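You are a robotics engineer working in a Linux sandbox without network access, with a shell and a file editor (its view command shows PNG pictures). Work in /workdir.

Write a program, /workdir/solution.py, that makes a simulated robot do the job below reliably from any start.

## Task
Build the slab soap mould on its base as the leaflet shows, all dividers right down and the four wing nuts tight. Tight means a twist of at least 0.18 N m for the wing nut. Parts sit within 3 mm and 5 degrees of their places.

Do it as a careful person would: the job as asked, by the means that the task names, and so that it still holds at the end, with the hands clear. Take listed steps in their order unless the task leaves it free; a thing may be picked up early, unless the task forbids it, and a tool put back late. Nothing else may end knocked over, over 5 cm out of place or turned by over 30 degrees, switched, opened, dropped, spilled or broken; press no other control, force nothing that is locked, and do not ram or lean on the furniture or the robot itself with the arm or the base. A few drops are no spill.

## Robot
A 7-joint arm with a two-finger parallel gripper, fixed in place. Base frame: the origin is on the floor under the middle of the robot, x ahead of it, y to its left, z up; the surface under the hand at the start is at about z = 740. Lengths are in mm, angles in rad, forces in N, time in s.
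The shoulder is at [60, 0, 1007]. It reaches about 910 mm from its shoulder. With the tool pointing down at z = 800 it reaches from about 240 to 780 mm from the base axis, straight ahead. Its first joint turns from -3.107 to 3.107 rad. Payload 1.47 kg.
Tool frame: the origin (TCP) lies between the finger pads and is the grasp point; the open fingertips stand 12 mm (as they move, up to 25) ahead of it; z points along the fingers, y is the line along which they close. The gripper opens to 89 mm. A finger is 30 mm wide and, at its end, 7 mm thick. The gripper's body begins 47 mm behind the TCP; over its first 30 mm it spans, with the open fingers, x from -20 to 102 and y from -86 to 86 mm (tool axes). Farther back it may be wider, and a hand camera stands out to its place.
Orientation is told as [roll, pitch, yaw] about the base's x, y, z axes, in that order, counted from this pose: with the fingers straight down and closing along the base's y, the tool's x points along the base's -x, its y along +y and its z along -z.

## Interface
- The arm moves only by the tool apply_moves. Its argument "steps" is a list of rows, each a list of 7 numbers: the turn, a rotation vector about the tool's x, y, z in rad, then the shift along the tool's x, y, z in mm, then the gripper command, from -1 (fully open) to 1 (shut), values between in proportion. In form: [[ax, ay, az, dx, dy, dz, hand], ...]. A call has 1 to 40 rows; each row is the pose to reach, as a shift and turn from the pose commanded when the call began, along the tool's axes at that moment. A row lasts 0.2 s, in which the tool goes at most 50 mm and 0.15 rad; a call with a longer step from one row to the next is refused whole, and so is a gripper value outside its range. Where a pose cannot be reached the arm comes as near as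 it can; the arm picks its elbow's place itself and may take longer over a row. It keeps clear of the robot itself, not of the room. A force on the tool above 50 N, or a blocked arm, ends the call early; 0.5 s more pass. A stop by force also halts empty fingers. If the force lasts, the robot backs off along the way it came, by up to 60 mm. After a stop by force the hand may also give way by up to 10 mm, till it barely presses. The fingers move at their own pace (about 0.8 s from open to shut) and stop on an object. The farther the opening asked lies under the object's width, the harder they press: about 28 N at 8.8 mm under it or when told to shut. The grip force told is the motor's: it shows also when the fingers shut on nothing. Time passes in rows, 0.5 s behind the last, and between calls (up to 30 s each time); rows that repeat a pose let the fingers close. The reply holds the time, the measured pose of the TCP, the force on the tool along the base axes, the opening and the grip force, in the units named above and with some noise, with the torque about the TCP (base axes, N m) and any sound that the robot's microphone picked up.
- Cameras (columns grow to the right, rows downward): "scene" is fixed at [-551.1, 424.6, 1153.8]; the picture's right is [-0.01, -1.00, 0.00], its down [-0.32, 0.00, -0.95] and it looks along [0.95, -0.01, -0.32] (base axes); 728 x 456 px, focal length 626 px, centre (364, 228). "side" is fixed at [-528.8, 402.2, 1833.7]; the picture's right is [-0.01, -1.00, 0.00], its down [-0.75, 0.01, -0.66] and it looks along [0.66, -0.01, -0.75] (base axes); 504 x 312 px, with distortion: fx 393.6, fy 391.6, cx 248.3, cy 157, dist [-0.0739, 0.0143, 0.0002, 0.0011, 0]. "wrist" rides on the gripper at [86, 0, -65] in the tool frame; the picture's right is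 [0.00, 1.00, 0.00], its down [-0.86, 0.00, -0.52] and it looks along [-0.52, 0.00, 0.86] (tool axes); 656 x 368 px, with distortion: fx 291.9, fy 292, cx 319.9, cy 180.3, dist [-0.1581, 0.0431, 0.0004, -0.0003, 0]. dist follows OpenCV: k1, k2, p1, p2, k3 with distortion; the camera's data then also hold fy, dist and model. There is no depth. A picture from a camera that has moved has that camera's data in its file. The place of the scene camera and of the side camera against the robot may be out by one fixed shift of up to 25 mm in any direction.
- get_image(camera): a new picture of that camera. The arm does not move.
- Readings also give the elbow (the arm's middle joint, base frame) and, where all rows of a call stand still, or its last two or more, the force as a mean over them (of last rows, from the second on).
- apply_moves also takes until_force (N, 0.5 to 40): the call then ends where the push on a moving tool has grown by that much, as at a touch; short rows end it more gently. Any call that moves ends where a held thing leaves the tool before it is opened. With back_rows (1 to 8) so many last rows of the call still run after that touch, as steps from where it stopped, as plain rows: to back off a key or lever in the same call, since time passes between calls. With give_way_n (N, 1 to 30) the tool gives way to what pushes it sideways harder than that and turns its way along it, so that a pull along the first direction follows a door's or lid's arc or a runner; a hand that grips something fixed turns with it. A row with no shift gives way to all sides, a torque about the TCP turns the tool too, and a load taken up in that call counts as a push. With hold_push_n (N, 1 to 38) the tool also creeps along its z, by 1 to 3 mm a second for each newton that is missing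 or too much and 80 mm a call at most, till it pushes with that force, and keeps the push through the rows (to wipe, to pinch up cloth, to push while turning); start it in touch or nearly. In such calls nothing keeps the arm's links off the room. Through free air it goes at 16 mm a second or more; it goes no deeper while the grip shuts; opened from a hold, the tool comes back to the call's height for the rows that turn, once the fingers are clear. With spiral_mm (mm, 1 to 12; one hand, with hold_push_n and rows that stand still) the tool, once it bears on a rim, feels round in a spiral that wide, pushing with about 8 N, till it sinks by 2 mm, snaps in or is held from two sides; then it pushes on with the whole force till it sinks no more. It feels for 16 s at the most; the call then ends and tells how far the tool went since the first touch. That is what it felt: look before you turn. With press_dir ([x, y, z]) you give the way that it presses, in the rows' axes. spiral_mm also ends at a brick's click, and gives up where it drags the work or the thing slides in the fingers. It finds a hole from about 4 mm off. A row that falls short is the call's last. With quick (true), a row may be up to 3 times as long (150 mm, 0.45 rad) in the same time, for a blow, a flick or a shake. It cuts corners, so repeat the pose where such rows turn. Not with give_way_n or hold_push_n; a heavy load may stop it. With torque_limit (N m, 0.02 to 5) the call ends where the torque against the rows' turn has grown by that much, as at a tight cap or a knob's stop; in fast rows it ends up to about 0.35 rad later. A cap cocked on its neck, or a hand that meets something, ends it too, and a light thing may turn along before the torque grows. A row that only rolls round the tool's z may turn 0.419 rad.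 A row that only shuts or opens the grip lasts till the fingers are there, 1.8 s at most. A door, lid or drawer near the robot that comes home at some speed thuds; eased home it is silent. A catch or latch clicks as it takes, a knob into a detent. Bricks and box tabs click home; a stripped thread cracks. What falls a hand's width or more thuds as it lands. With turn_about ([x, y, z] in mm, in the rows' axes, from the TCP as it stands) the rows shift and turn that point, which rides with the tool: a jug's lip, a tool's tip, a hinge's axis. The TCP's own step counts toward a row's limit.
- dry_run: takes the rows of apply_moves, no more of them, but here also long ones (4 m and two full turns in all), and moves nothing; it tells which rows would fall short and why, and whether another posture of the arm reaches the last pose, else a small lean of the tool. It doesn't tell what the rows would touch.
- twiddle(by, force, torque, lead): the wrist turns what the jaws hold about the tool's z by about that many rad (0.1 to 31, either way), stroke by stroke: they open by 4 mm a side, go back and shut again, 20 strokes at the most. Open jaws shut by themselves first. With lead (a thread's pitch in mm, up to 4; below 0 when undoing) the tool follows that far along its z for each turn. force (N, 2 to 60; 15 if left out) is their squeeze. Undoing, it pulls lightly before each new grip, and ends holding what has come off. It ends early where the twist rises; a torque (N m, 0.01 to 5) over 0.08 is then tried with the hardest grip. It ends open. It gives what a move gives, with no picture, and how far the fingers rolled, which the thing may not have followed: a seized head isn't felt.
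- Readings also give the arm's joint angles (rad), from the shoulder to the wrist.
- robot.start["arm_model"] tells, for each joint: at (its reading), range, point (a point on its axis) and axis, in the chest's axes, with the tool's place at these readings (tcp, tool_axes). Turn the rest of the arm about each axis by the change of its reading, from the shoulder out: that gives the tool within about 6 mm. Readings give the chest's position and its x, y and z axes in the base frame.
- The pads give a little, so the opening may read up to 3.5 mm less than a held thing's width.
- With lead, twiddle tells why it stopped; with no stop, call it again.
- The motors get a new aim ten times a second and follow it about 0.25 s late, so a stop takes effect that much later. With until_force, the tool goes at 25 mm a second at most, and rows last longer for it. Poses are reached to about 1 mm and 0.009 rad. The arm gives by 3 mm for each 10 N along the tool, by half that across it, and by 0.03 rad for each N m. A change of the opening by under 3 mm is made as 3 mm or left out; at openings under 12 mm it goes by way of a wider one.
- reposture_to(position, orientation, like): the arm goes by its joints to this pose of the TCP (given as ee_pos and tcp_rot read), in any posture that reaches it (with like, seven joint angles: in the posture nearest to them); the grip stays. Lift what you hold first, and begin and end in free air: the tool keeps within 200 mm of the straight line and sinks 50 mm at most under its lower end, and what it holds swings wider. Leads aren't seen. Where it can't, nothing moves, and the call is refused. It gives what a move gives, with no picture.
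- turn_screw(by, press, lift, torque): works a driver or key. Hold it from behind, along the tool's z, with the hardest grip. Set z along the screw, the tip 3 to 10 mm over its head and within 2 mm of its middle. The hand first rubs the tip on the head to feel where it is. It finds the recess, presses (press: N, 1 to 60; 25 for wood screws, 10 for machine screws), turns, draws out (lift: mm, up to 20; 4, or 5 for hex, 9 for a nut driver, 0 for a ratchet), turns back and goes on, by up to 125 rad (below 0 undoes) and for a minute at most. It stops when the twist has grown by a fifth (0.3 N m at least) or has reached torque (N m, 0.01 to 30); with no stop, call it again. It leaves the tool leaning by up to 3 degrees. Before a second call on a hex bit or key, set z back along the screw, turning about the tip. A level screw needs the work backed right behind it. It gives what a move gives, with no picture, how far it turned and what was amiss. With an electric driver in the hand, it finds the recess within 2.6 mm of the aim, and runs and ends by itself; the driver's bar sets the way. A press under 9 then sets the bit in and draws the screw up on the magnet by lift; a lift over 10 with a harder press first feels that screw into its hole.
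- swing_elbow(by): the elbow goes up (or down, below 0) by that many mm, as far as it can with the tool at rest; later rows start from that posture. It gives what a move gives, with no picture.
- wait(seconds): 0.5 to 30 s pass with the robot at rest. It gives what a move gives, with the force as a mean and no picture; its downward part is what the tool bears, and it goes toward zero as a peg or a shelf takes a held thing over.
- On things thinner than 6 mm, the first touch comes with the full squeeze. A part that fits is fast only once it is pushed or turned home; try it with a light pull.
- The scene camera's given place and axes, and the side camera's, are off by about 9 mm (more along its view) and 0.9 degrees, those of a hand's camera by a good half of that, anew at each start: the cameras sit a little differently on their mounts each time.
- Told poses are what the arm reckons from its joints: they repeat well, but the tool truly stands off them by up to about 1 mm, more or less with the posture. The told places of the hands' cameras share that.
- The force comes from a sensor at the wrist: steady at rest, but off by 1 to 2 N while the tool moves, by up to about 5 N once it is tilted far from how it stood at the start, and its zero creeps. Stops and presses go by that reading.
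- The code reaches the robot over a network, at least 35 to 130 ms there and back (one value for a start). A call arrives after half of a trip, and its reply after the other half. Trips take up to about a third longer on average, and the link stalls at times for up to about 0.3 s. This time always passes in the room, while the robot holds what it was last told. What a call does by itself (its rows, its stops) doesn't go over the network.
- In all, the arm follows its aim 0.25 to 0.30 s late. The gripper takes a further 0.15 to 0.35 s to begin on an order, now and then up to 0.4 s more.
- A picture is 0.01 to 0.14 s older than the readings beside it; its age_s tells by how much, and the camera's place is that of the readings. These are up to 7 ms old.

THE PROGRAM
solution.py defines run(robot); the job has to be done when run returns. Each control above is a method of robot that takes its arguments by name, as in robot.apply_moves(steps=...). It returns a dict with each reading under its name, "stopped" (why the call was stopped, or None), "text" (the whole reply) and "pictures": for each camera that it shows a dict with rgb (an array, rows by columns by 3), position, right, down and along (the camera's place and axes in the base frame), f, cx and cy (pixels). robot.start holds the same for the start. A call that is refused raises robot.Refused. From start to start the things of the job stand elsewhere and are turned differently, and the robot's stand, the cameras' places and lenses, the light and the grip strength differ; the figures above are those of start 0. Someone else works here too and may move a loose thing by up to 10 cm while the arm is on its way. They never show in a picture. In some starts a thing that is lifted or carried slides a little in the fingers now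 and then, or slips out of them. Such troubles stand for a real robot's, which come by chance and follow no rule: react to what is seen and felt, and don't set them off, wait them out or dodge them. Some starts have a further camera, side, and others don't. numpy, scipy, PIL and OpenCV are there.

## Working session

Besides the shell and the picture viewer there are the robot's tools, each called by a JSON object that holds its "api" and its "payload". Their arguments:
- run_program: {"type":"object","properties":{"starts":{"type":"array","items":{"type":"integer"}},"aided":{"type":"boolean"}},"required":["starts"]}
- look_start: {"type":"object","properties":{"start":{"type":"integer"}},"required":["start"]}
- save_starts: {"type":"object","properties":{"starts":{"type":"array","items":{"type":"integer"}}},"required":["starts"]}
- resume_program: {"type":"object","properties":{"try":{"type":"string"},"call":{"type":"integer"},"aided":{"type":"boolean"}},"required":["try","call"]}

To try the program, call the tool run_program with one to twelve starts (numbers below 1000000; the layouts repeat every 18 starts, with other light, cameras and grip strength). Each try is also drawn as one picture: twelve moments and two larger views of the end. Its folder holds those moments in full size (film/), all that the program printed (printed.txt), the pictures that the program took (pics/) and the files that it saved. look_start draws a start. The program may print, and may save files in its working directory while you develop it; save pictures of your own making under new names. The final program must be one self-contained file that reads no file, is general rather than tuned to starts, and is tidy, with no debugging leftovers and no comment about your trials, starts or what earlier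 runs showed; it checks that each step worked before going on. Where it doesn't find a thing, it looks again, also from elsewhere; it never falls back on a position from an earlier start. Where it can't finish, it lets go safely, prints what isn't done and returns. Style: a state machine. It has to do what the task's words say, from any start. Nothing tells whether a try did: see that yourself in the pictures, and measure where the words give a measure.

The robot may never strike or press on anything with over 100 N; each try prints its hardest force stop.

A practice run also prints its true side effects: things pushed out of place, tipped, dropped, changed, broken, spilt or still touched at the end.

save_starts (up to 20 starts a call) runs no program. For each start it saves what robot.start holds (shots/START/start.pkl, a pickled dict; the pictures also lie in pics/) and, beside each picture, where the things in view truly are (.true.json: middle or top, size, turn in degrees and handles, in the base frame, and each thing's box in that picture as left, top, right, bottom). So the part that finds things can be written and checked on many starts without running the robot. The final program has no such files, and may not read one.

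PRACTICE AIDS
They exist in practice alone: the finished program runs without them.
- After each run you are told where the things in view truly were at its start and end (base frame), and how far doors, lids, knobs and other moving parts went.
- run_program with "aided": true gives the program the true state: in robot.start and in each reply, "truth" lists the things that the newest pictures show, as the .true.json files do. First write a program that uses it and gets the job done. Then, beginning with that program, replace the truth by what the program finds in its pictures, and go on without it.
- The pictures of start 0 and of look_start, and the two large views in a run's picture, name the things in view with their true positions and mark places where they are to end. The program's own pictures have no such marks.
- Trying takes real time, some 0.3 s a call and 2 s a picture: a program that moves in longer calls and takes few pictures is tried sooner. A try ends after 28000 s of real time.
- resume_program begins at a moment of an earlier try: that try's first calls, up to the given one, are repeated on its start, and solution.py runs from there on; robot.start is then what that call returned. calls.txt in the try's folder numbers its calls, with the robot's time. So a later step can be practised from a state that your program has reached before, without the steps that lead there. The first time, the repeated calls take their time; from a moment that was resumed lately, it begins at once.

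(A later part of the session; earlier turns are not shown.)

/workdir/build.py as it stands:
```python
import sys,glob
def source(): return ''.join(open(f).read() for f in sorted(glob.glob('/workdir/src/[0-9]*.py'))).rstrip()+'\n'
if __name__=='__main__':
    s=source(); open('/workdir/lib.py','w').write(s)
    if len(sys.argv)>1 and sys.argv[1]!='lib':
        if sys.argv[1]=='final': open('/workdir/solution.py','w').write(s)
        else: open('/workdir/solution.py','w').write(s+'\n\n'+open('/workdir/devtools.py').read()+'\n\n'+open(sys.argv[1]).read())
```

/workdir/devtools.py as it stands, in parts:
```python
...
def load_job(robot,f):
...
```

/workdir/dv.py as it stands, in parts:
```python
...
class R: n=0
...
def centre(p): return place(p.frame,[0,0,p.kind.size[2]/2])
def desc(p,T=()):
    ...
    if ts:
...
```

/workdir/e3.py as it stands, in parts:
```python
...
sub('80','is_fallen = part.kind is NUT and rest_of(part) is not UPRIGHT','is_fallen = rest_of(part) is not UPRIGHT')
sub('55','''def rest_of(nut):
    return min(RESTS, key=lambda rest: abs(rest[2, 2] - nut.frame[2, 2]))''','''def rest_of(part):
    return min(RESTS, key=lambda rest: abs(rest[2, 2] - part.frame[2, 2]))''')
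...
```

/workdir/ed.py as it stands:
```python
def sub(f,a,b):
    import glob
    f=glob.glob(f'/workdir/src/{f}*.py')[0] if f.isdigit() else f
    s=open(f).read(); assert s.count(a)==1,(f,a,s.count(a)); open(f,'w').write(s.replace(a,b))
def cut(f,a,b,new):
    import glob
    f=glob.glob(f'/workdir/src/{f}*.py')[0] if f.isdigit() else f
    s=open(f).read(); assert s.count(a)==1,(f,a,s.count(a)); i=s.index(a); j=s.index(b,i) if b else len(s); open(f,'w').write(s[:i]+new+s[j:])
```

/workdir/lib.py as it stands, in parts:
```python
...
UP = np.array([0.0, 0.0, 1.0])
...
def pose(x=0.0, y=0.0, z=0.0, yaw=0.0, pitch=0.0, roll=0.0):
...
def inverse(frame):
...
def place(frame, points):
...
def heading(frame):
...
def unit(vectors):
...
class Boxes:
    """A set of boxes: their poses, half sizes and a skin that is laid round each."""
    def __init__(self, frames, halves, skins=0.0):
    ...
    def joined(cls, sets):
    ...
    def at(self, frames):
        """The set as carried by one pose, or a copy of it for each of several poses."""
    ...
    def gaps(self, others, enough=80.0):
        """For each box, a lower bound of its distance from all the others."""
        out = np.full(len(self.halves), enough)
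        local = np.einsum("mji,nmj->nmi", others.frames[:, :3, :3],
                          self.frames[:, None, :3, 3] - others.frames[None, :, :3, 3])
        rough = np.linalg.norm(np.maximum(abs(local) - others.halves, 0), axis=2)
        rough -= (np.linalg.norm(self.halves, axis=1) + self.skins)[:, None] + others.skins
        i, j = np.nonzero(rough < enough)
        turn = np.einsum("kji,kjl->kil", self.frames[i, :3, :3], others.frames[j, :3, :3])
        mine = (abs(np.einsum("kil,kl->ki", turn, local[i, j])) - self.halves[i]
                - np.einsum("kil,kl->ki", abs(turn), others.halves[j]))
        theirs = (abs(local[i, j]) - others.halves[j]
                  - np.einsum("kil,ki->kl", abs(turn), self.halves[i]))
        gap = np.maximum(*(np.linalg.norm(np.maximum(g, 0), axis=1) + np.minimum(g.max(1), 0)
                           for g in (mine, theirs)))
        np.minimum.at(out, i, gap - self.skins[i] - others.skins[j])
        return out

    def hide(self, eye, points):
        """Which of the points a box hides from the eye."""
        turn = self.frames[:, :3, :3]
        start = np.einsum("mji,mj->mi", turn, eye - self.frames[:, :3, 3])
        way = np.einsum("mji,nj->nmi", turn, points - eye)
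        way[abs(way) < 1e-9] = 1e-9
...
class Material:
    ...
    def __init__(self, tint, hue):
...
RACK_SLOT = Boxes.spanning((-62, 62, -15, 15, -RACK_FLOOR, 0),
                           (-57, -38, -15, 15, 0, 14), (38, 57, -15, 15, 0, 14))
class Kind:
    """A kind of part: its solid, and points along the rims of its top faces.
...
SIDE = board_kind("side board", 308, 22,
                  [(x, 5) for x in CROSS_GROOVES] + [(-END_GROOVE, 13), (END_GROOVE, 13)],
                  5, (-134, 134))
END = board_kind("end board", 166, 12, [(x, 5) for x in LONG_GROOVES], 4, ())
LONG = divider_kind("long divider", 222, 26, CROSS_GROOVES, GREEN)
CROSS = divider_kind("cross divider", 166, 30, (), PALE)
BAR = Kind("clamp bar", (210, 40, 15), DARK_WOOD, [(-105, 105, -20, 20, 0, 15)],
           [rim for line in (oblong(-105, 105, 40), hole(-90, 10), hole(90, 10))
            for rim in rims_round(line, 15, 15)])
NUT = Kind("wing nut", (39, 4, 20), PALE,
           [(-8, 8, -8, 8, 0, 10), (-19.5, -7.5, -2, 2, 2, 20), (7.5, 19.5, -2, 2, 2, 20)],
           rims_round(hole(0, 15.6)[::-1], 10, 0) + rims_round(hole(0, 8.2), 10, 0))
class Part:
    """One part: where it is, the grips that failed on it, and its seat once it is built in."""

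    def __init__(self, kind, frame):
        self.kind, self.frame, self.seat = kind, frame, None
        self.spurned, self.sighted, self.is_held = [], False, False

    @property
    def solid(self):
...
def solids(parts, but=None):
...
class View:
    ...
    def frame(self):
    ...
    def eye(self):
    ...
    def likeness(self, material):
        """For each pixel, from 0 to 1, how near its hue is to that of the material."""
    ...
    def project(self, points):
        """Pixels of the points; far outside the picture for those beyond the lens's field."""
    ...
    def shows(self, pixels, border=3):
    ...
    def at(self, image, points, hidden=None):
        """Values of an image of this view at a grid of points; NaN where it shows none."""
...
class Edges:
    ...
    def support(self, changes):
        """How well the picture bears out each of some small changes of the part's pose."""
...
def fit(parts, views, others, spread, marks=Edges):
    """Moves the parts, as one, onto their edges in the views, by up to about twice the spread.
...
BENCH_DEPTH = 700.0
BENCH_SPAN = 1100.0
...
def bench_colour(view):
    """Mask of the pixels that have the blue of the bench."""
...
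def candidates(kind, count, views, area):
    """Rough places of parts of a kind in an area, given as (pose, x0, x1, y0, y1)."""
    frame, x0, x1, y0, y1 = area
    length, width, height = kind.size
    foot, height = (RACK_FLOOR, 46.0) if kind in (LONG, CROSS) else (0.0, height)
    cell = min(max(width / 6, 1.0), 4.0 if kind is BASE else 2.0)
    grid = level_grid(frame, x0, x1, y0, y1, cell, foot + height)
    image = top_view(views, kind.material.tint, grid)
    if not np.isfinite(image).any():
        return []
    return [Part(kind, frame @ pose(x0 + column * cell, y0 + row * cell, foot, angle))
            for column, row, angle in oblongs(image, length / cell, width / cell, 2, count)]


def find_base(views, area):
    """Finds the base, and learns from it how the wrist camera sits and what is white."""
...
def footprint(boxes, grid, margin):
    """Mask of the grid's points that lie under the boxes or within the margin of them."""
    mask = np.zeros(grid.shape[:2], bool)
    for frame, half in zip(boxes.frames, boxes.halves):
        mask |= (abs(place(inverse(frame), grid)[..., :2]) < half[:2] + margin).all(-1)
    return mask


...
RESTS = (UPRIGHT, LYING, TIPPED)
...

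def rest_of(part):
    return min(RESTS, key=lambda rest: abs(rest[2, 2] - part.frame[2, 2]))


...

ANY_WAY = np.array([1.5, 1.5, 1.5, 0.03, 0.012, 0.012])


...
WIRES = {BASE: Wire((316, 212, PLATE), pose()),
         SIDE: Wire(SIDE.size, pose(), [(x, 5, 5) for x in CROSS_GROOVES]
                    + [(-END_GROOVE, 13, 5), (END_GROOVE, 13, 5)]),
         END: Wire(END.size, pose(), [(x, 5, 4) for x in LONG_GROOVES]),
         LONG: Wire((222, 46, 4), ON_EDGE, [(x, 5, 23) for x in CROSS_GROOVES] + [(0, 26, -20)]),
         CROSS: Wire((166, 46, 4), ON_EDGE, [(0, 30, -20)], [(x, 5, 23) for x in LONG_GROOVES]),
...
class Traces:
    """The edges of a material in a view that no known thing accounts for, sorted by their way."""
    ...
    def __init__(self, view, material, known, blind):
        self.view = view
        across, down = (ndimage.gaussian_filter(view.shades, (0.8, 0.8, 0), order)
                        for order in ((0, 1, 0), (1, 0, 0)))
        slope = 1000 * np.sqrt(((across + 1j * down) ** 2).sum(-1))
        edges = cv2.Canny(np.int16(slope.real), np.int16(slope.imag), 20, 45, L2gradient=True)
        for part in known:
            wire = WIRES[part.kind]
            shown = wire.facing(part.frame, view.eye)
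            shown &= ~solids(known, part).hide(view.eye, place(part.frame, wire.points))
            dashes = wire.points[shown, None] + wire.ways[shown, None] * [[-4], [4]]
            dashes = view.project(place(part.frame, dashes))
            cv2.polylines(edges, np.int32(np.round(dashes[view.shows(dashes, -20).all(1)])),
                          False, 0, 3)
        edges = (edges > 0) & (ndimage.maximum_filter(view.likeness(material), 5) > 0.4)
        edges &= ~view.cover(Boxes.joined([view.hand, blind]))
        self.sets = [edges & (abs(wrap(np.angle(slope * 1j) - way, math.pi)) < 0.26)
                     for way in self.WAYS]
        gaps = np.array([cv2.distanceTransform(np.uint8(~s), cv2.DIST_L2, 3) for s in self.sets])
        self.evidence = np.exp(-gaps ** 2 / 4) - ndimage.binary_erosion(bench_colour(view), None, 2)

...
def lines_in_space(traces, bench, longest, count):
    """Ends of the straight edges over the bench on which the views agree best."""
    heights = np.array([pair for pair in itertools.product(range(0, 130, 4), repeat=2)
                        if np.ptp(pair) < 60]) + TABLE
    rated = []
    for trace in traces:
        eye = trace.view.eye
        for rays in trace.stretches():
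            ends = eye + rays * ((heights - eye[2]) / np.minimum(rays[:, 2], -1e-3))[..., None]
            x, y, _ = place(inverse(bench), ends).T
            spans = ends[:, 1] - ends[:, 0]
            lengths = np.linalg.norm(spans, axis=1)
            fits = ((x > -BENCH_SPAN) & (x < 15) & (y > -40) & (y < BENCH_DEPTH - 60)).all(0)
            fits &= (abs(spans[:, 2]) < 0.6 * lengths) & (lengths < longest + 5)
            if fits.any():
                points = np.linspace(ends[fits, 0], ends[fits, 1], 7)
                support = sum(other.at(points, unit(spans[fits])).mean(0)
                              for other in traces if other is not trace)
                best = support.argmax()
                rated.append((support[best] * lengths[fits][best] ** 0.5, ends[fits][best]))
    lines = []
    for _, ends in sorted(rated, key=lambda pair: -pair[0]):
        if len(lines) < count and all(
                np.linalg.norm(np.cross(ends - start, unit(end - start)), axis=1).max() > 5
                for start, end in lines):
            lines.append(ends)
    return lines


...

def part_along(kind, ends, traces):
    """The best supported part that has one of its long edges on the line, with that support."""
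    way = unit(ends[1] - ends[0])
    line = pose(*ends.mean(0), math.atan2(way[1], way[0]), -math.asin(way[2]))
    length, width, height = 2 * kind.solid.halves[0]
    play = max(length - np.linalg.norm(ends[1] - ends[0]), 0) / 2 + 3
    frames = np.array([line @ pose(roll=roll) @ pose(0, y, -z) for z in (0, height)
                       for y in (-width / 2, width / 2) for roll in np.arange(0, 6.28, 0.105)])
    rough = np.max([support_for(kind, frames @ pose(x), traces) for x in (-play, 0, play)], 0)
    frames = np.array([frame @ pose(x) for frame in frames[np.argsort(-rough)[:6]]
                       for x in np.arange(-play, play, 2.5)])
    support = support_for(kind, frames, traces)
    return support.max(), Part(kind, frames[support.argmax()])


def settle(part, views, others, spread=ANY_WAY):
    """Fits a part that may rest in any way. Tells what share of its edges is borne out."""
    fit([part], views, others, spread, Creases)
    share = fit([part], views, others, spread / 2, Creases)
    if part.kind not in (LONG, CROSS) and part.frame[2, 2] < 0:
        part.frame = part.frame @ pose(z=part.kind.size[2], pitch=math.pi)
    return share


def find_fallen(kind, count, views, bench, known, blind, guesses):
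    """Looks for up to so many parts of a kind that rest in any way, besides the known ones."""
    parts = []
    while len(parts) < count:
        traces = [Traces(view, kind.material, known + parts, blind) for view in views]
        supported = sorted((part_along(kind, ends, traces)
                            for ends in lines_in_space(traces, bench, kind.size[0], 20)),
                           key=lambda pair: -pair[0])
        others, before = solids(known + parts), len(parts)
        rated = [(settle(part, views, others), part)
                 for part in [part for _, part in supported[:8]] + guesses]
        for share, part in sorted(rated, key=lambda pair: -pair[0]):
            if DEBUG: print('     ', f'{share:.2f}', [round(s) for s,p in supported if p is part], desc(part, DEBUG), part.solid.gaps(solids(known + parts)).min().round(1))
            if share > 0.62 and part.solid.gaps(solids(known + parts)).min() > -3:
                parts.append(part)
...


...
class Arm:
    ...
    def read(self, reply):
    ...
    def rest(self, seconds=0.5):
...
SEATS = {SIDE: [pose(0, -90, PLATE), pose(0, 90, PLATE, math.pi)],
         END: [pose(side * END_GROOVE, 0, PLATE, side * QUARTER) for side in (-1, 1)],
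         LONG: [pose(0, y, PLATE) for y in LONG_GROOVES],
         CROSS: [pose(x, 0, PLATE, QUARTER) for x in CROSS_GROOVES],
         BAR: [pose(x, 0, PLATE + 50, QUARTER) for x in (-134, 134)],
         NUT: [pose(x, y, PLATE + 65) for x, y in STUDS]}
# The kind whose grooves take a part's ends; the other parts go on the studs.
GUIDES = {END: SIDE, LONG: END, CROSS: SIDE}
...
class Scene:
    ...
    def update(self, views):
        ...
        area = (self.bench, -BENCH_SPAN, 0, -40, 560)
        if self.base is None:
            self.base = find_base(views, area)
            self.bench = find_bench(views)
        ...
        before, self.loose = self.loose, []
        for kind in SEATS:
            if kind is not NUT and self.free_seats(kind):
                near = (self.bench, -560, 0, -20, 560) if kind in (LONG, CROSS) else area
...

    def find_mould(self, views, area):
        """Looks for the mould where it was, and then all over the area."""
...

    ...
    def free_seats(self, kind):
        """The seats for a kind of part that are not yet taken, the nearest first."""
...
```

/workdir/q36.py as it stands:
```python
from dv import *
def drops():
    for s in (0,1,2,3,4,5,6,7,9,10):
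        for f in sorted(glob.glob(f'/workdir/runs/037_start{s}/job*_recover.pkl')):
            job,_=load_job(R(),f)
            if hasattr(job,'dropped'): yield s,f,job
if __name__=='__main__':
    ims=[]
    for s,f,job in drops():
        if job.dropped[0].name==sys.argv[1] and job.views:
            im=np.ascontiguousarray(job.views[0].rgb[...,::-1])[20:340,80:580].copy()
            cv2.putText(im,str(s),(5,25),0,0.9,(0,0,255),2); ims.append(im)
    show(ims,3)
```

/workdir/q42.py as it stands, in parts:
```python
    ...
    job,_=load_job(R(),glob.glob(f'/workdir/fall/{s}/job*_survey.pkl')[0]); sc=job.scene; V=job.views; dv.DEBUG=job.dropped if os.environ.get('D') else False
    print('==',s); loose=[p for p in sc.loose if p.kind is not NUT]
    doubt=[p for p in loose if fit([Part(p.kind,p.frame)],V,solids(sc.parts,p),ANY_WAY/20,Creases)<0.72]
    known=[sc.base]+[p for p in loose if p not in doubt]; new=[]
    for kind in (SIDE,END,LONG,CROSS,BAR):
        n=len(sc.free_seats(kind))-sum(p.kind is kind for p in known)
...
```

```bash
cd /workdir && cat > e_.py <<'E'
from ed import *
sub('10','''                           for g in (mine, theirs)))
''','''                           for g in (mine, theirs)))
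        near = np.flatnonzero(gap < 3)
        turn, mine, theirs = turn[near], self.halves[i[near]], others.halves[j[near]]
        axes = unit(np.cross(np.eye(3)[:, None], turn.transpose(0, 2, 1)[:, None]) + 1e-6)
        axes = axes.reshape(-1, 9, 3)
        skew = (abs(axes @ turn @ local[i[near], j[near], :, None]) - abs(axes) @ mine[..., None]
                - abs(axes @ turn) @ theirs[..., None])
        gap[near] = np.maximum(gap[near], skew.max((1, 2)))
''')
sub('57','''        self.evidence = np.exp(-gaps ** 2 / 4) - ndimage.binary_erosion(bench_colour(view), None, 2)''','''        bare = ndimage.binary_erosion(bench_colour(view), iterations=2)
        self.evidence = np.exp(-np.minimum(gaps, 9) ** 2 / 4) - bare''')
sub('57','''            fits = ((x > -BENCH_SPAN) & (x < 15) & (y > -40) & (y < BENCH_DEPTH - 60)).all(0)
''','''            fits = ((x > -BENCH_SPAN) & (x < -5) & (y > 5) & (y < BENCH_DEPTH - 60)).all(0)
''')
cut('57','def find_fallen(',None,'''def share_of_body(part, views, masks, others):
    """The share of what the views show of the part that lies in the masks, one for each view."""
    middle = part.kind.solid.frames[0, :3, 3]
    points = place(part.frame, middle + 0.6 * (WIRES[part.kind].points[::3] - middle))
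    inside = []
    for view, mask in zip(views, masks):
        pixels = view.project(points)
        shown = view.shows(pixels) & ~Boxes.joined([others, view.hand]).hide(view.eye, points)
        inside += list(mask[tuple(np.int32(np.round(pixels[shown])).T[::-1])])
    return sum(inside) / max(len(inside), len(points))


def find_fallen(kind, count, views, bench, known, blind, guesses):
    """Looks for up to so many parts of a kind that rest in any way, besides the known ones."""
    parts, coloured = [], [view.likeness(kind.material) > 0.3 for view in views]
    while len(parts) < count:
        traces = [Traces(view, kind.material, known + parts, blind) for view in views]
        supported = sorted((part_along(kind, ends, traces)
                            for ends in lines_in_space(traces, bench, kind.size[0], 20)),
                           key=lambda pair: -pair[0])
        others, before = solids(known + parts), len(parts)
        rated = [(settle(part, views, others), part)
                 for part in [part for _, part in supported[:8]] + guesses]
        for share, part in sorted(rated, key=lambda pair: -pair[0]):
            others = solids(known + parts)
            if DEBUG and part.solid.gaps(others).min()>-3: print('     ', f'{share:.2f}', f'{share_of_body(part, views, coloured, others):.2f}', [round(s) for s,p in supported if p is part], desc(part, DEBUG), part.solid.gaps(others).min().round(1))
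            if share > 0.62 and part.solid.gaps(others).min() > -3:
                parts.append(part)
        if len(parts) == before:
            break
    return parts[:count]


DEBUG = False
''')
E
python3 e_.py; python3 build.py lib; export OMP_NUM_THREADS=1; D=1 python3 q42.py 0 1 2 3 4 > o1.txt 2>&1 & D=1 python3 q42.py 5 6 7 9 10 > o2.txt 2>&1; wait; cat o1.txt o2.txt | grep -v '^     ' | awk '/need/{if($4!=$6)print; next}{print}' | cut -c1-60 | tr '\n' ' '; echo; echo GOOD; cat o1.txt o2.txt | grep '^     ' | grep OK | awk '{print $1,$2}' | sort -u | tr '\n' ';'; echo; echo BAD;  cat o1.txt o2.txt | grep '^     ' | grep -v OK | sort -ur | awk '$1>0.44' | cut -c6-100 | head -50
```

```text
== 0 cross divider need 2 got 1 25s [' 42 tilt 2 | err 0.9 dt 2 O == 1 == 2 == 3 == 4 cross divider need 4 got 1 17s [' -127 tilt 8 | err 2.0 dt 0 == 5 cross divider need 2 got 0 12s [] == 6 == 7 long divider need 2 got 1 15s [' 174 tilt 87 | err 1.4 dt 0  == 9 == 10 cross divider need 3 got 2 29s [' -105 tilt 99 | err 1.3 dt  
GOOD
0.51 0.62;0.55 0.70;0.63 0.22;0.64 0.83;0.65 0.93;0.66 0.99;0.68 1.00;0.69 0.48;0.69 0.66;0.69 0.88;0.69 0.92;0.72 0.78;0.74 0.91;0.74 1.00;0.75 0.96;0.75 0.97;0.75 0.99;0.76 0.80;0.76 0.89;0.77 0.95;0.77 0.96;0.79 0.64;0.79 0.80;0.79 1.00;0.80 0.93;0.81 0.74;0.82 0.77;0.82 0.88;0.83 1.00;0.85 0.84;0.86 0.91;0.86 0.97;0.86 0.98;0.88 0.59;0.88 0.98;0.89 0.97;0.91 0.97;0.92 0.93;0.94 0.96;0.95 0.97;0.95 1.00;0.98 0.96;
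BAD
 0.74 1.00 [160] end board [ 98. 633. 752.] yaw -124 tilt 74 | err 5.6 dt 16 1.3
 0.70 0.99 [] cross divider [604. 286. 779.] yaw -133 tilt 2 | err 2.9 dt 7 -0.8
 0.65 0.91 [] cross divider [567. -91. 779.] yaw -168 tilt 1 | err 1.6 dt 7 10.2
 0.63 0.76 [99] cross divider [588. 180. 780.] yaw -135 tilt 14 | err 2.5 dt 6 -1.7
 0.62 0.74 [156] long divider [649. 131. 779.] yaw -142 tilt 16 | err 2.3 dt 7 -2.1
 0.60 0.52 [] long divider [647. 134. 778.] yaw 38 tilt 1 | err 2.0 dt 8 -1.4
 0.57 0.97 [116] cross divider [310.  52. 759.] yaw -45 tilt 73 | err 289.4 dt 73 20.2
 0.56 0.97 [116] cross divider [310.  54. 762.] yaw -46 tilt 73 | err 288.1 dt 73 19.7
 0.55 0.95 [109] cross divider [ 535. -207.  777.] yaw -176 tilt 9 | err 14.7 dt 9 4.6
 0.55 0.91 [] cross divider [567. -91. 779.] yaw -168 tilt 1 | err 1.8 dt 7 10.3
 0.54 0.71 [143] cross divider [296. 405. 774.] yaw -89 tilt 160 | err 484.7 dt 61 28.1
 0.54 0.71 [118] cross divider [ 47. 370. 776.] yaw -50 tilt 156 | err 424.3 dt 66 25.8
 0.54 0.70 [122] cross divider [ 49. 371. 783.] yaw -52 tilt 152 | err 422.7 dt 62 25.8
 0.54 0.68 [138] cross divider [ 36. 377. 768.] yaw -41 tilt 158 | err 435.0 dt 68 25.7
 0.52 1.00 [131] cross divider [210. 288. 768.] yaw -90 tilt 70 | err 550.6 dt 70 40.9
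 0.52 0.99 [] cross divider [604. 286. 779.] yaw -133 tilt 2 | err 2.9 dt 7 -0.8
 0.52 0.80 [90] cross divider [ 24. 533. 770.] yaw -39 tilt 154 | err 645.4 dt 26 39.0
 0.51 0.97 [] cross divider [711. 235. 779.] yaw -124 tilt 3 | err 5.9 dt 5 7.2
 0.50 1.00 [107] cross divider [ 58. 452. 768.] yaw -43 tilt 71 | err 586.6 dt 71 45.2
 0.50 1.00 [104] cross divider [-63. 431. 766.] yaw -50 tilt 70 | err 603.3 dt 70 59.2
 0.49 0.70 [120] cross divider [253. 375. 794.] yaw -105 tilt 138 | err 603.0 dt 42 29.7
 0.48 1.00 [118] cross divider [-35. 403. 767.] yaw -43 tilt 72 | err 569.4 dt 72 57.3
 0.48 0.97 [98] cross divider [280.  85. 760.] yaw 135 tilt 78 | err 294.9 dt 78 76.4
 0.48 0.87 [123] long divider [634. 168. 777.] yaw -158 tilt 109 | err 13.3 dt 0 1.7
 0.48 0.01 [110] cross divider [419. 248. 751.] yaw 116 tilt 113 | err 237.5 dt 59 1.3
 0.47 1.00 [110] cross divider [-61. 429. 765.] yaw -39 tilt 76 | err 601.0 dt 76 53.2
 0.47 0.98 [96] cross divider [385. 121. 756.] yaw 135 tilt 77 | err 345.7 dt 69 71.1
 0.47 0.95 [114] cross divider [ 536. -212.  776.] yaw -176 tilt 11 | err 10.6 dt 3 3.6
 0.47 0.34 [115] cross divider [ 58. 359. 771.] yaw -45 tilt 158 | err 412.4 dt 68 20.0
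 0.45 0.81 [] long divider [616. 151. 778.] yaw -135 tilt 3 | err 2.9 dt 6 -0.6
```

```bash
cd /workdir && cat > e_.py <<'E'
from ed import *
sub('57','''            fits = ((x > -BENCH_SPAN) & (x < -5) & (y > 5) & (y < BENCH_DEPTH - 60)).all(0)
''','''            fits = ((x > -BENCH_SPAN) & (x < 0) & (y < BENCH_DEPTH - 60)).all(0) & (y.mean(0) > 25)
''')
cut('57','def share_of_body(',None,'''def find_fallen(kind, count, views, bench, known, blind, guesses):
    """Looks for up to so many parts of a kind that rest in any way, besides the known ones."""
    parts = []
    while len(parts) < count:
        traces = [Traces(view, kind.material, known + parts, blind) for view in views]
        supported = sorted((part_along(kind, ends, traces)
                            for ends in lines_in_space(traces, bench, kind.size[0], 20)),
                           key=lambda pair: -pair[0])
        others, before = solids(known + parts), len(parts)
        rated = [(settle(part, views, others), part)
                 for part in [part for _, part in supported[:8]] + guesses]
        for share, part in sorted(rated, key=lambda pair: -pair[0]):
            others = solids(known + parts)
            if DEBUG and part.solid.gaps(others).min()>-3: print('     ', f'{share:.2f}', [round(s) for s,p in supported if p is part], desc(part, DEBUG), part.solid.gaps(others).min().round(1))
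            if share > 0.6 and part.solid.gaps(others).min() > -3:
                parts.append(part)
        if len(parts) == before:
            break
    return parts[:count]


DEBUG = False
''')
sub('q42.py',"    print('==',s);","""    for f in glob.glob(f'/workdir/runs/037_start{s}/job*_recover.pkl'):
        j2,_=load_job(R(),f)
        if hasattr(j2,'dropped') and j2.dropped[0] is CROSS: V=V+j2.views
    print('==',s,len(V));""")
sub('q42.py',"for kind in (SIDE,END,LONG,CROSS,BAR):","for kind in (LONG,CROSS):")
E
python3 e_.py; python3 build.py lib; export OMP_NUM_THREADS=1; D=1 python3 q42.py 0 1 2 3 4 > o1.txt 2>&1 & D=1 python3 q42.py 5 6 7 9 10 > o2.txt 2>&1; wait; cat > o.sh <<'E'
cat o1.txt o2.txt | grep -v '^     ' | awk '/need/{if($4!=$6)print; next}{print}' | cut -c1-34 | tr '\n' ' '; echo; echo GOOD; cat o1.txt o2.txt | grep '^     ' | grep OK | awk '{print $1}' | sort | tr '\n' ' '; echo; echo BAD;  cat o1.txt o2.txt | grep '^     ' | grep -v OK | sort -ur | awk '$1>0.47' | cut -c6-100 | head -${1:-30}
E
sh o.sh
```

```text
== 0 14 == 1 15 == 2 15 == 3 15 == 4 11 == 5 15 cross divider need 2 got 1 30s ['  == 6 13 == 7 15 == 9 14 == 10 15 
GOOD
0.47 0.54 0.55 0.55 0.56 0.63 0.69 0.69 0.69 0.70 0.71 0.71 0.73 0.73 0.74 0.74 0.75 0.75 0.76 0.76 0.76 0.76 0.77 0.77 0.77 0.78 0.78 0.79 0.79 0.79 0.81 0.81 0.81 0.81 0.82 0.82 0.82 0.83 0.83 0.84 0.84 0.85 0.87 0.88 0.89 0.94 
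BAD
 0.50 [] cross divider [706. 238. 784.] yaw -124 tilt 4 | err 4.7 dt 4 1.3
 0.50 [] cross divider [603. 286. 779.] yaw -133 tilt 1 | err 2.5 dt 8 -1.7
 0.50 [188] cross divider [706. 238. 784.] yaw -124 tilt 4 | err 4.7 dt 4 1.3
 0.48 [110] cross divider [419. 248. 751.] yaw 116 tilt 113 | err 237.5 dt 59 1.3
```

```bash
cd /workdir && cat > q43.py <<'E'
import dv
from dv import *
from q36 import drops
# detection from the near views alone; keeps the result for later planning tests
for s,f,job in drops():
    if s not in map(int,sys.argv[1:]): continue
    kind,spot,ch,origin=job.dropped; sc=job.scene; V=job.views
    T=[t for t in ch if t['name']==kind.name]
    if not T or len(V)<3: continue
    moved=[p for p in sc.loose if p.kind is not NUT and any(t['name']==p.kind.name and np.linalg.norm(t['centre']-centre(p))<8 for t in ch)]
    known=[sc.base]+[p for p in sc.loose if p.kind is not NUT and p not in moved]
    F=find_fallen(kind,1+sum(p.kind is kind for p in moved),V,sc.bench,known,sc.leaflet,[])
    rng=np.random.default_rng(0)
    for p in F:
        out=[]
        if 'OK' in desc(p,T):
          for spread in (ANY_WAY,np.array([2,3.5,3.5,.12,.012,.012])):
            n=0
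            for r in (-.28,-.15,.15,.28):
                c=pose(z=kind.size[2]/2); q=Part(kind,p.frame@c@pose(*rng.normal(0,1.5,3),roll=r)@inverse(c))
                o=solids(known+F,p); fit([q],V,o,spread,Creases); settle(q,V,o); n+='OK' in desc(q,T)
            out.append(n)
        print(s,len(V),desc(p,T),out,flush=True)
    if not F: print(s,len(V),kind.name,'none',[(t['centre'],t['tilt']) for t in T])
E
export OMP_NUM_THREADS=1; python3 q43.py 0 1 2 3 4 > o1.txt 2>&1 & python3 q43.py 5 6 7 9 10 > o2.txt 2>&1; wait; cat o1.txt o2.txt
```

```text
0 4 long divider [607. 196. 779.] yaw 42 tilt 9 | err 0.9 dt 1 OK [1, 4]
0 4 long divider [630. 111. 751.] yaw 39 tilt 110 | err 0.9 dt 0 OK [4, 4]
0 4 cross divider [547. 204. 792.] yaw -136 tilt 0 | err 0.7 dt 0 OK [2, 3]
0 5 end board [141. 662. 746.] yaw -140 tilt 90 | err 1.0 dt 0 OK [4, 4]
0 5 clamp bar [370. 181. 747.] yaw -43 tilt 0 | err 0.8 dt 0 OK [4, 4]
1 4 long divider [616. 173. 788.] yaw 44 tilt 31 | err 1.8 dt 0 OK [2, 2]
1 4 long divider [615. 153. 778.] yaw -135 tilt 8 | err 1.5 dt 1 OK [2, 4]
1 5 cross divider [468. 330. 763.] yaw 55 tilt 90 | err 1.8 dt 0 OK [3, 4]
1 5 side board [152. 532. 765.] yaw -135 tilt 1 | err 2.4 dt 1 OK [4, 4]
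1 5 clamp bar [229. 248. 747.] yaw -50 tilt 0 | err 2.0 dt 0 OK [4, 4]
2 4 long divider [635. 104. 782.] yaw 38 tilt 45 | err 0.8 dt 0 OK [4, 4]
2 4 long divider [648. 132. 779.] yaw -142 tilt 9 | err 1.1 dt 0 OK [1, 3]
2 5 cross divider [589. 204. 780.] yaw -142 tilt 0 | err 1.1 dt 0 OK [2, 3]
2 5 side board [287. 430. 800.] yaw -118 tilt 19 | err 1.9 dt 3 OK [4, 4]
3 5 long divider [571. 252. 794.] yaw 128 tilt 90 | err 1.0 dt 0 OK [4, 4]
3 5 cross divider [523. 394. 772.] yaw 166 tilt 101 | err 0.5 dt 0 OK [4, 4]
3 5 side board [296. 458. 788.] yaw -102 tilt 0 | err 1.1 dt 0 OK [4, 4]
3 5 clamp bar [398. 209. 748.] yaw -0 tilt 0 | err 0.9 dt 0 OK [4, 4]
4 3 long divider [658. 406. 802.] yaw -88 tilt 72 | err 1.6 dt 0 OK [4, 4]
4 3 end board [139. 627. 765.] yaw -136 tilt 1 | err 1.9 dt 1 OK [3, 4]
4 3 end board [247. 752. 765.] yaw 65 tilt 0 | err 2.2 dt 0 OK [3, 4]
4 5 clamp bar [421. 223. 756.] yaw -63 tilt 4 | err 1.4 dt 0 OK [4, 4]
5 4 long divider [ 432. -234.  781.] yaw 179 tilt 35 | err 0.1 dt 0 OK [4, 4]
5 5 cross divider [ 536. -210.  792.] yaw 4 tilt 6 | err 0.4 dt 0 OK [2, 2]
5 5 side board [494. 253. 751.] yaw -175 tilt 89 | err 0.6 dt 1 OK [4, 4]
5 5 clamp bar [303. 133. 747.] yaw 88 tilt 0 | err 0.8 dt 0 OK [4, 4]
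6 3 long divider [782. 402. 769.] yaw -126 tilt 90 | err 1.1 dt 0 OK [4, 4]
6 3 cross divider [623. 293. 779.] yaw -124 tilt 0 | err 0.9 dt 0 OK [2, 4]
6 3 cross divider [644. 279. 779.] yaw 56 tilt 2 | err 3.0 dt 7 []
6 3 cross divider [706. 238. 778.] yaw 56 tilt 8 | err 1.0 dt 0 OK [1, 2]
6 5 end board [ 98. 633. 745.] yaw -125 tilt 90 | err 0.7 dt 0 OK [4, 4]
7 4 long divider [533. 222. 792.] yaw -3 tilt 75 | err 1.7 dt 0 OK [4, 4]
7 4 long divider [628. 261. 779.] yaw -133 tilt 8 | err 1.2 dt 1 OK [1, 3]
7 5 cross divider [549. 336. 779.] yaw -133 tilt 9 | err 1.4 dt 1 OK [2, 4]
7 5 cross divider [526. 358. 779.] yaw -133 tilt 9 | err 1.3 dt 1 OK [2, 3]
7 5 side board [173. 635. 752.] yaw -132 tilt 90 | err 1.5 dt 0 OK [4, 4]
7 5 clamp bar [231. 443. 763.] yaw -85 tilt 10 | err 1.0 dt 0 OK [4, 4]
9 4 long divider [639. 166. 766.] yaw -157 tilt 110 | err 0.9 dt 1 OK [4, 4]
9 4 cross divider [620. 264. 779.] yaw -157 tilt 5 | err 1.0 dt 0 OK [2, 3]
9 4 cross divider [632. 236. 779.] yaw 23 tilt 8 | err 31.9 dt 3 []
9 5 clamp bar [380. 127. 748.] yaw -46 tilt 1 | err 0.7 dt 1 OK [4, 4]
10 5 cross divider [557.  -1. 792.] yaw -105 tilt 99 | err 1.0 dt 0 OK [4, 4]
10 5 cross divider [567. -89. 779.] yaw -169 tilt 8 | err 1.0 dt 0 OK [3, 4]
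10 5 cross divider [561. -58. 780.] yaw -169 tilt 8 | err 1.0 dt 0 OK [2, 2]
10 5 end board [437. 493. 766.] yaw 179 tilt 0 | err 0.7 dt 0 OK [3, 4]
10 5 clamp bar [440. 151. 763.] yaw 71 tilt 17 | err 1.1 dt 2 OK [4, 4]
```

```bash
cd /workdir && cat > e_.py <<'E'
from ed import *
# ---- perception
sub('57','''ANY_WAY = np.array([1.5, 1.5, 1.5, 0.03, 0.012, 0.012])
''','''ROUGHLY_PLACED = np.array([2.0, 3.5, 3.5, 0.12, 0.012, 0.012])
CLOSELY_PLACED = np.array([1.0, 1.0, 1.0, 0.02, 0.008, 0.008])
''')
cut('57','def settle(',None,'''def settle(part, views, others):
    """Fits a part that may rest in any way. Tells what share of its edges is borne out."""
    fit([part], views, others, ROUGHLY_PLACED, Creases)
    twins = [Part(part.kind, part.frame @ pose(yaw=turn))
             for turn in (0, math.pi)[:2 if part.kind in (SIDE, END) else 1]]
    shares = [fit([twin], views, others, CLOSELY_PLACED, Creases) for twin in twins]
    part.frame = twins[np.argmax(shares)].frame
    if part.kind not in DIVIDERS and part.frame[2, 2] < 0:
        part.frame = part.frame @ pose(z=part.kind.size[2], pitch=math.pi)
    return max(shares)


def find_fallen(kind, count, views, bench, known, blind, guesses):
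    """Looks for up to so many parts of a kind that rest in any way, besides the known ones."""
    parts = []
    while len(parts) < count:
        traces = [Traces(view, kind.material, known + parts, blind) for view in views]
        supported = sorted((frame_along(kind, ends, traces)
                            for ends in lines_in_space(traces, bench, kind.size[0], 20)),
                           key=lambda pair: -pair[0])
        tried = [Part(kind, frame, True) for frame in [f for _, f in supported[:8]] + guesses]
        others, before = solids(known + parts), len(parts)
        rated = [(settle(part, views, others), part) for part in tried]
        for share, part in sorted(rated, key=lambda pair: -pair[0]):
            if share > 0.55 and part.solid.gaps(solids(known + parts)).min() > -3:
                parts.append(part)
        if len(parts) == before:
            break
    return parts[:count]


''')
sub('57','''def part_along(kind, ends, traces):
    """The best supported part that has one of its long edges on the line, with that support."""''','''def frame_along(kind, ends, traces):
    """(support, pose) of the likeliest part that has one of its long edges on the line."""''')
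sub('57','Part(kind, frames[support.argmax()])','frames[support.argmax()]')
sub('30','''    def __init__(self, kind, frame):
        self.kind, self.frame, self.seat = kind, frame, None
        self.spurned, self.sighted, self.is_held = [], False, False
''','''    def __init__(self, kind, frame, has_fallen=False):
        self.kind, self.frame, self.has_fallen, self.seat = kind, frame, has_fallen, None
        self.spurned, self.is_held = [], False
        self.needs_sight = has_fallen or kind is NUT

    @property
    def middle(self):
        return place(self.frame, UP * self.kind.size[2] / 2)
''')
sub('30','''BAR = Kind("clamp bar"''','''DIVIDERS = (LONG, CROSS)
BAR = Kind("clamp bar"''')
import glob
for f in glob.glob('src/*.py'):
    s=open(f).read(); s=s.replace('in (LONG, CROSS)','in DIVIDERS'); open(f,'w').write(s)
sub('50','''        mask |= (abs(place(inverse(frame), grid)[..., :2]) < half[:2] + margin).all(-1)''','''        level = inverse(pose(*frame[:3, 3], heading(frame)))
        extent = abs(level @ frame)[:2, :3] @ half
        mask |= (abs(place(level, grid)[..., :2]) < extent + margin).all(-1)''')
sub('55','''def rest_of(part):
    return min(RESTS, key=lambda rest: abs(rest[2, 2] - part.frame[2, 2]))''','''def rest_of(nut):
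    return min(RESTS, key=lambda rest: abs(rest[2, 2] - nut.frame[2, 2]))''')
sub('70','''        if self.base is None:
            self.base = find_base(views, area)''','''        is_untouched = self.base is None
        if is_untouched:
            self.base = find_base(views, area)''')
sub('70','''        slots = [part.frame for part in self.loose if part.kind in DIVIDERS]
        self.rack = Boxes.joined([self.rack, RACK_SLOT.at(slots)])
''','''        if not is_untouched:
            self.find_disturbed(views, before)
        slots = [part.frame for part in self.loose if part.kind in DIVIDERS and not part.has_fallen]
        self.rack = Boxes.joined([self.rack, RACK_SLOT.at(slots)])
''')
sub('70','''    def find_mould(self, views, area):''','''    def find_disturbed(self, views, before):
        """Keeps the parts that truly stand as they were laid out, and looks for the others."""
        doubtful = [part for part in self.loose
                    if fit([Part(part.kind, part.frame)], views, solids(self.parts, part),
                           CLOSELY_PLACED / 15, Creases) < 0.7]
        self.loose = [part for part in self.loose if part not in doubtful]
        for kind in HANDLED:
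            missing = len(self.free_seats(kind)) - sum(part.kind is kind for part in self.loose)
            guesses = [part.frame for part in doubtful + before if part.kind is kind]
            self.loose += find_fallen(kind, missing, views, self.bench, self.parts, self.leaflet,
                                      guesses)

    def find_mould(self, views, area):''')
sub('70','''# The kind whose grooves''','''HANDLED = (SIDE, END, LONG, CROSS, BAR)
# The kind whose grooves''')
sub('70','''        for kind in SEATS:
            if kind is not NUT and self.free_seats(kind):''','''        for kind in HANDLED:
            if self.free_seats(kind):''')
E
python3 e_.py; grep -n "sighted\|rest_of" src/*.py
```

```text
src/55_nuts.py:105:def rest_of(nut):
src/75_grasps.py:157:        if rest_of(self.part) is not UPRIGHT:
src/75_grasps.py:181:            return self.aside(shifting_grips(rest_of(self.part)), rest_of(self.part), next_grip)
src/75_grasps.py:186:        kind, rest = self.part.kind, rest_of(self.part)
src/75_grasps.py:201:        rest = rest_of(self.part)
src/80_job.py:155:        return self.sight if part.kind is NUT and not part.sighted else self.approach
src/80_job.py:169:                nut.frame, nut.sighted = seen.frame, True
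src/80_job.py:195:        is_fallen = rest_of(part) is not UPRIGHT
```

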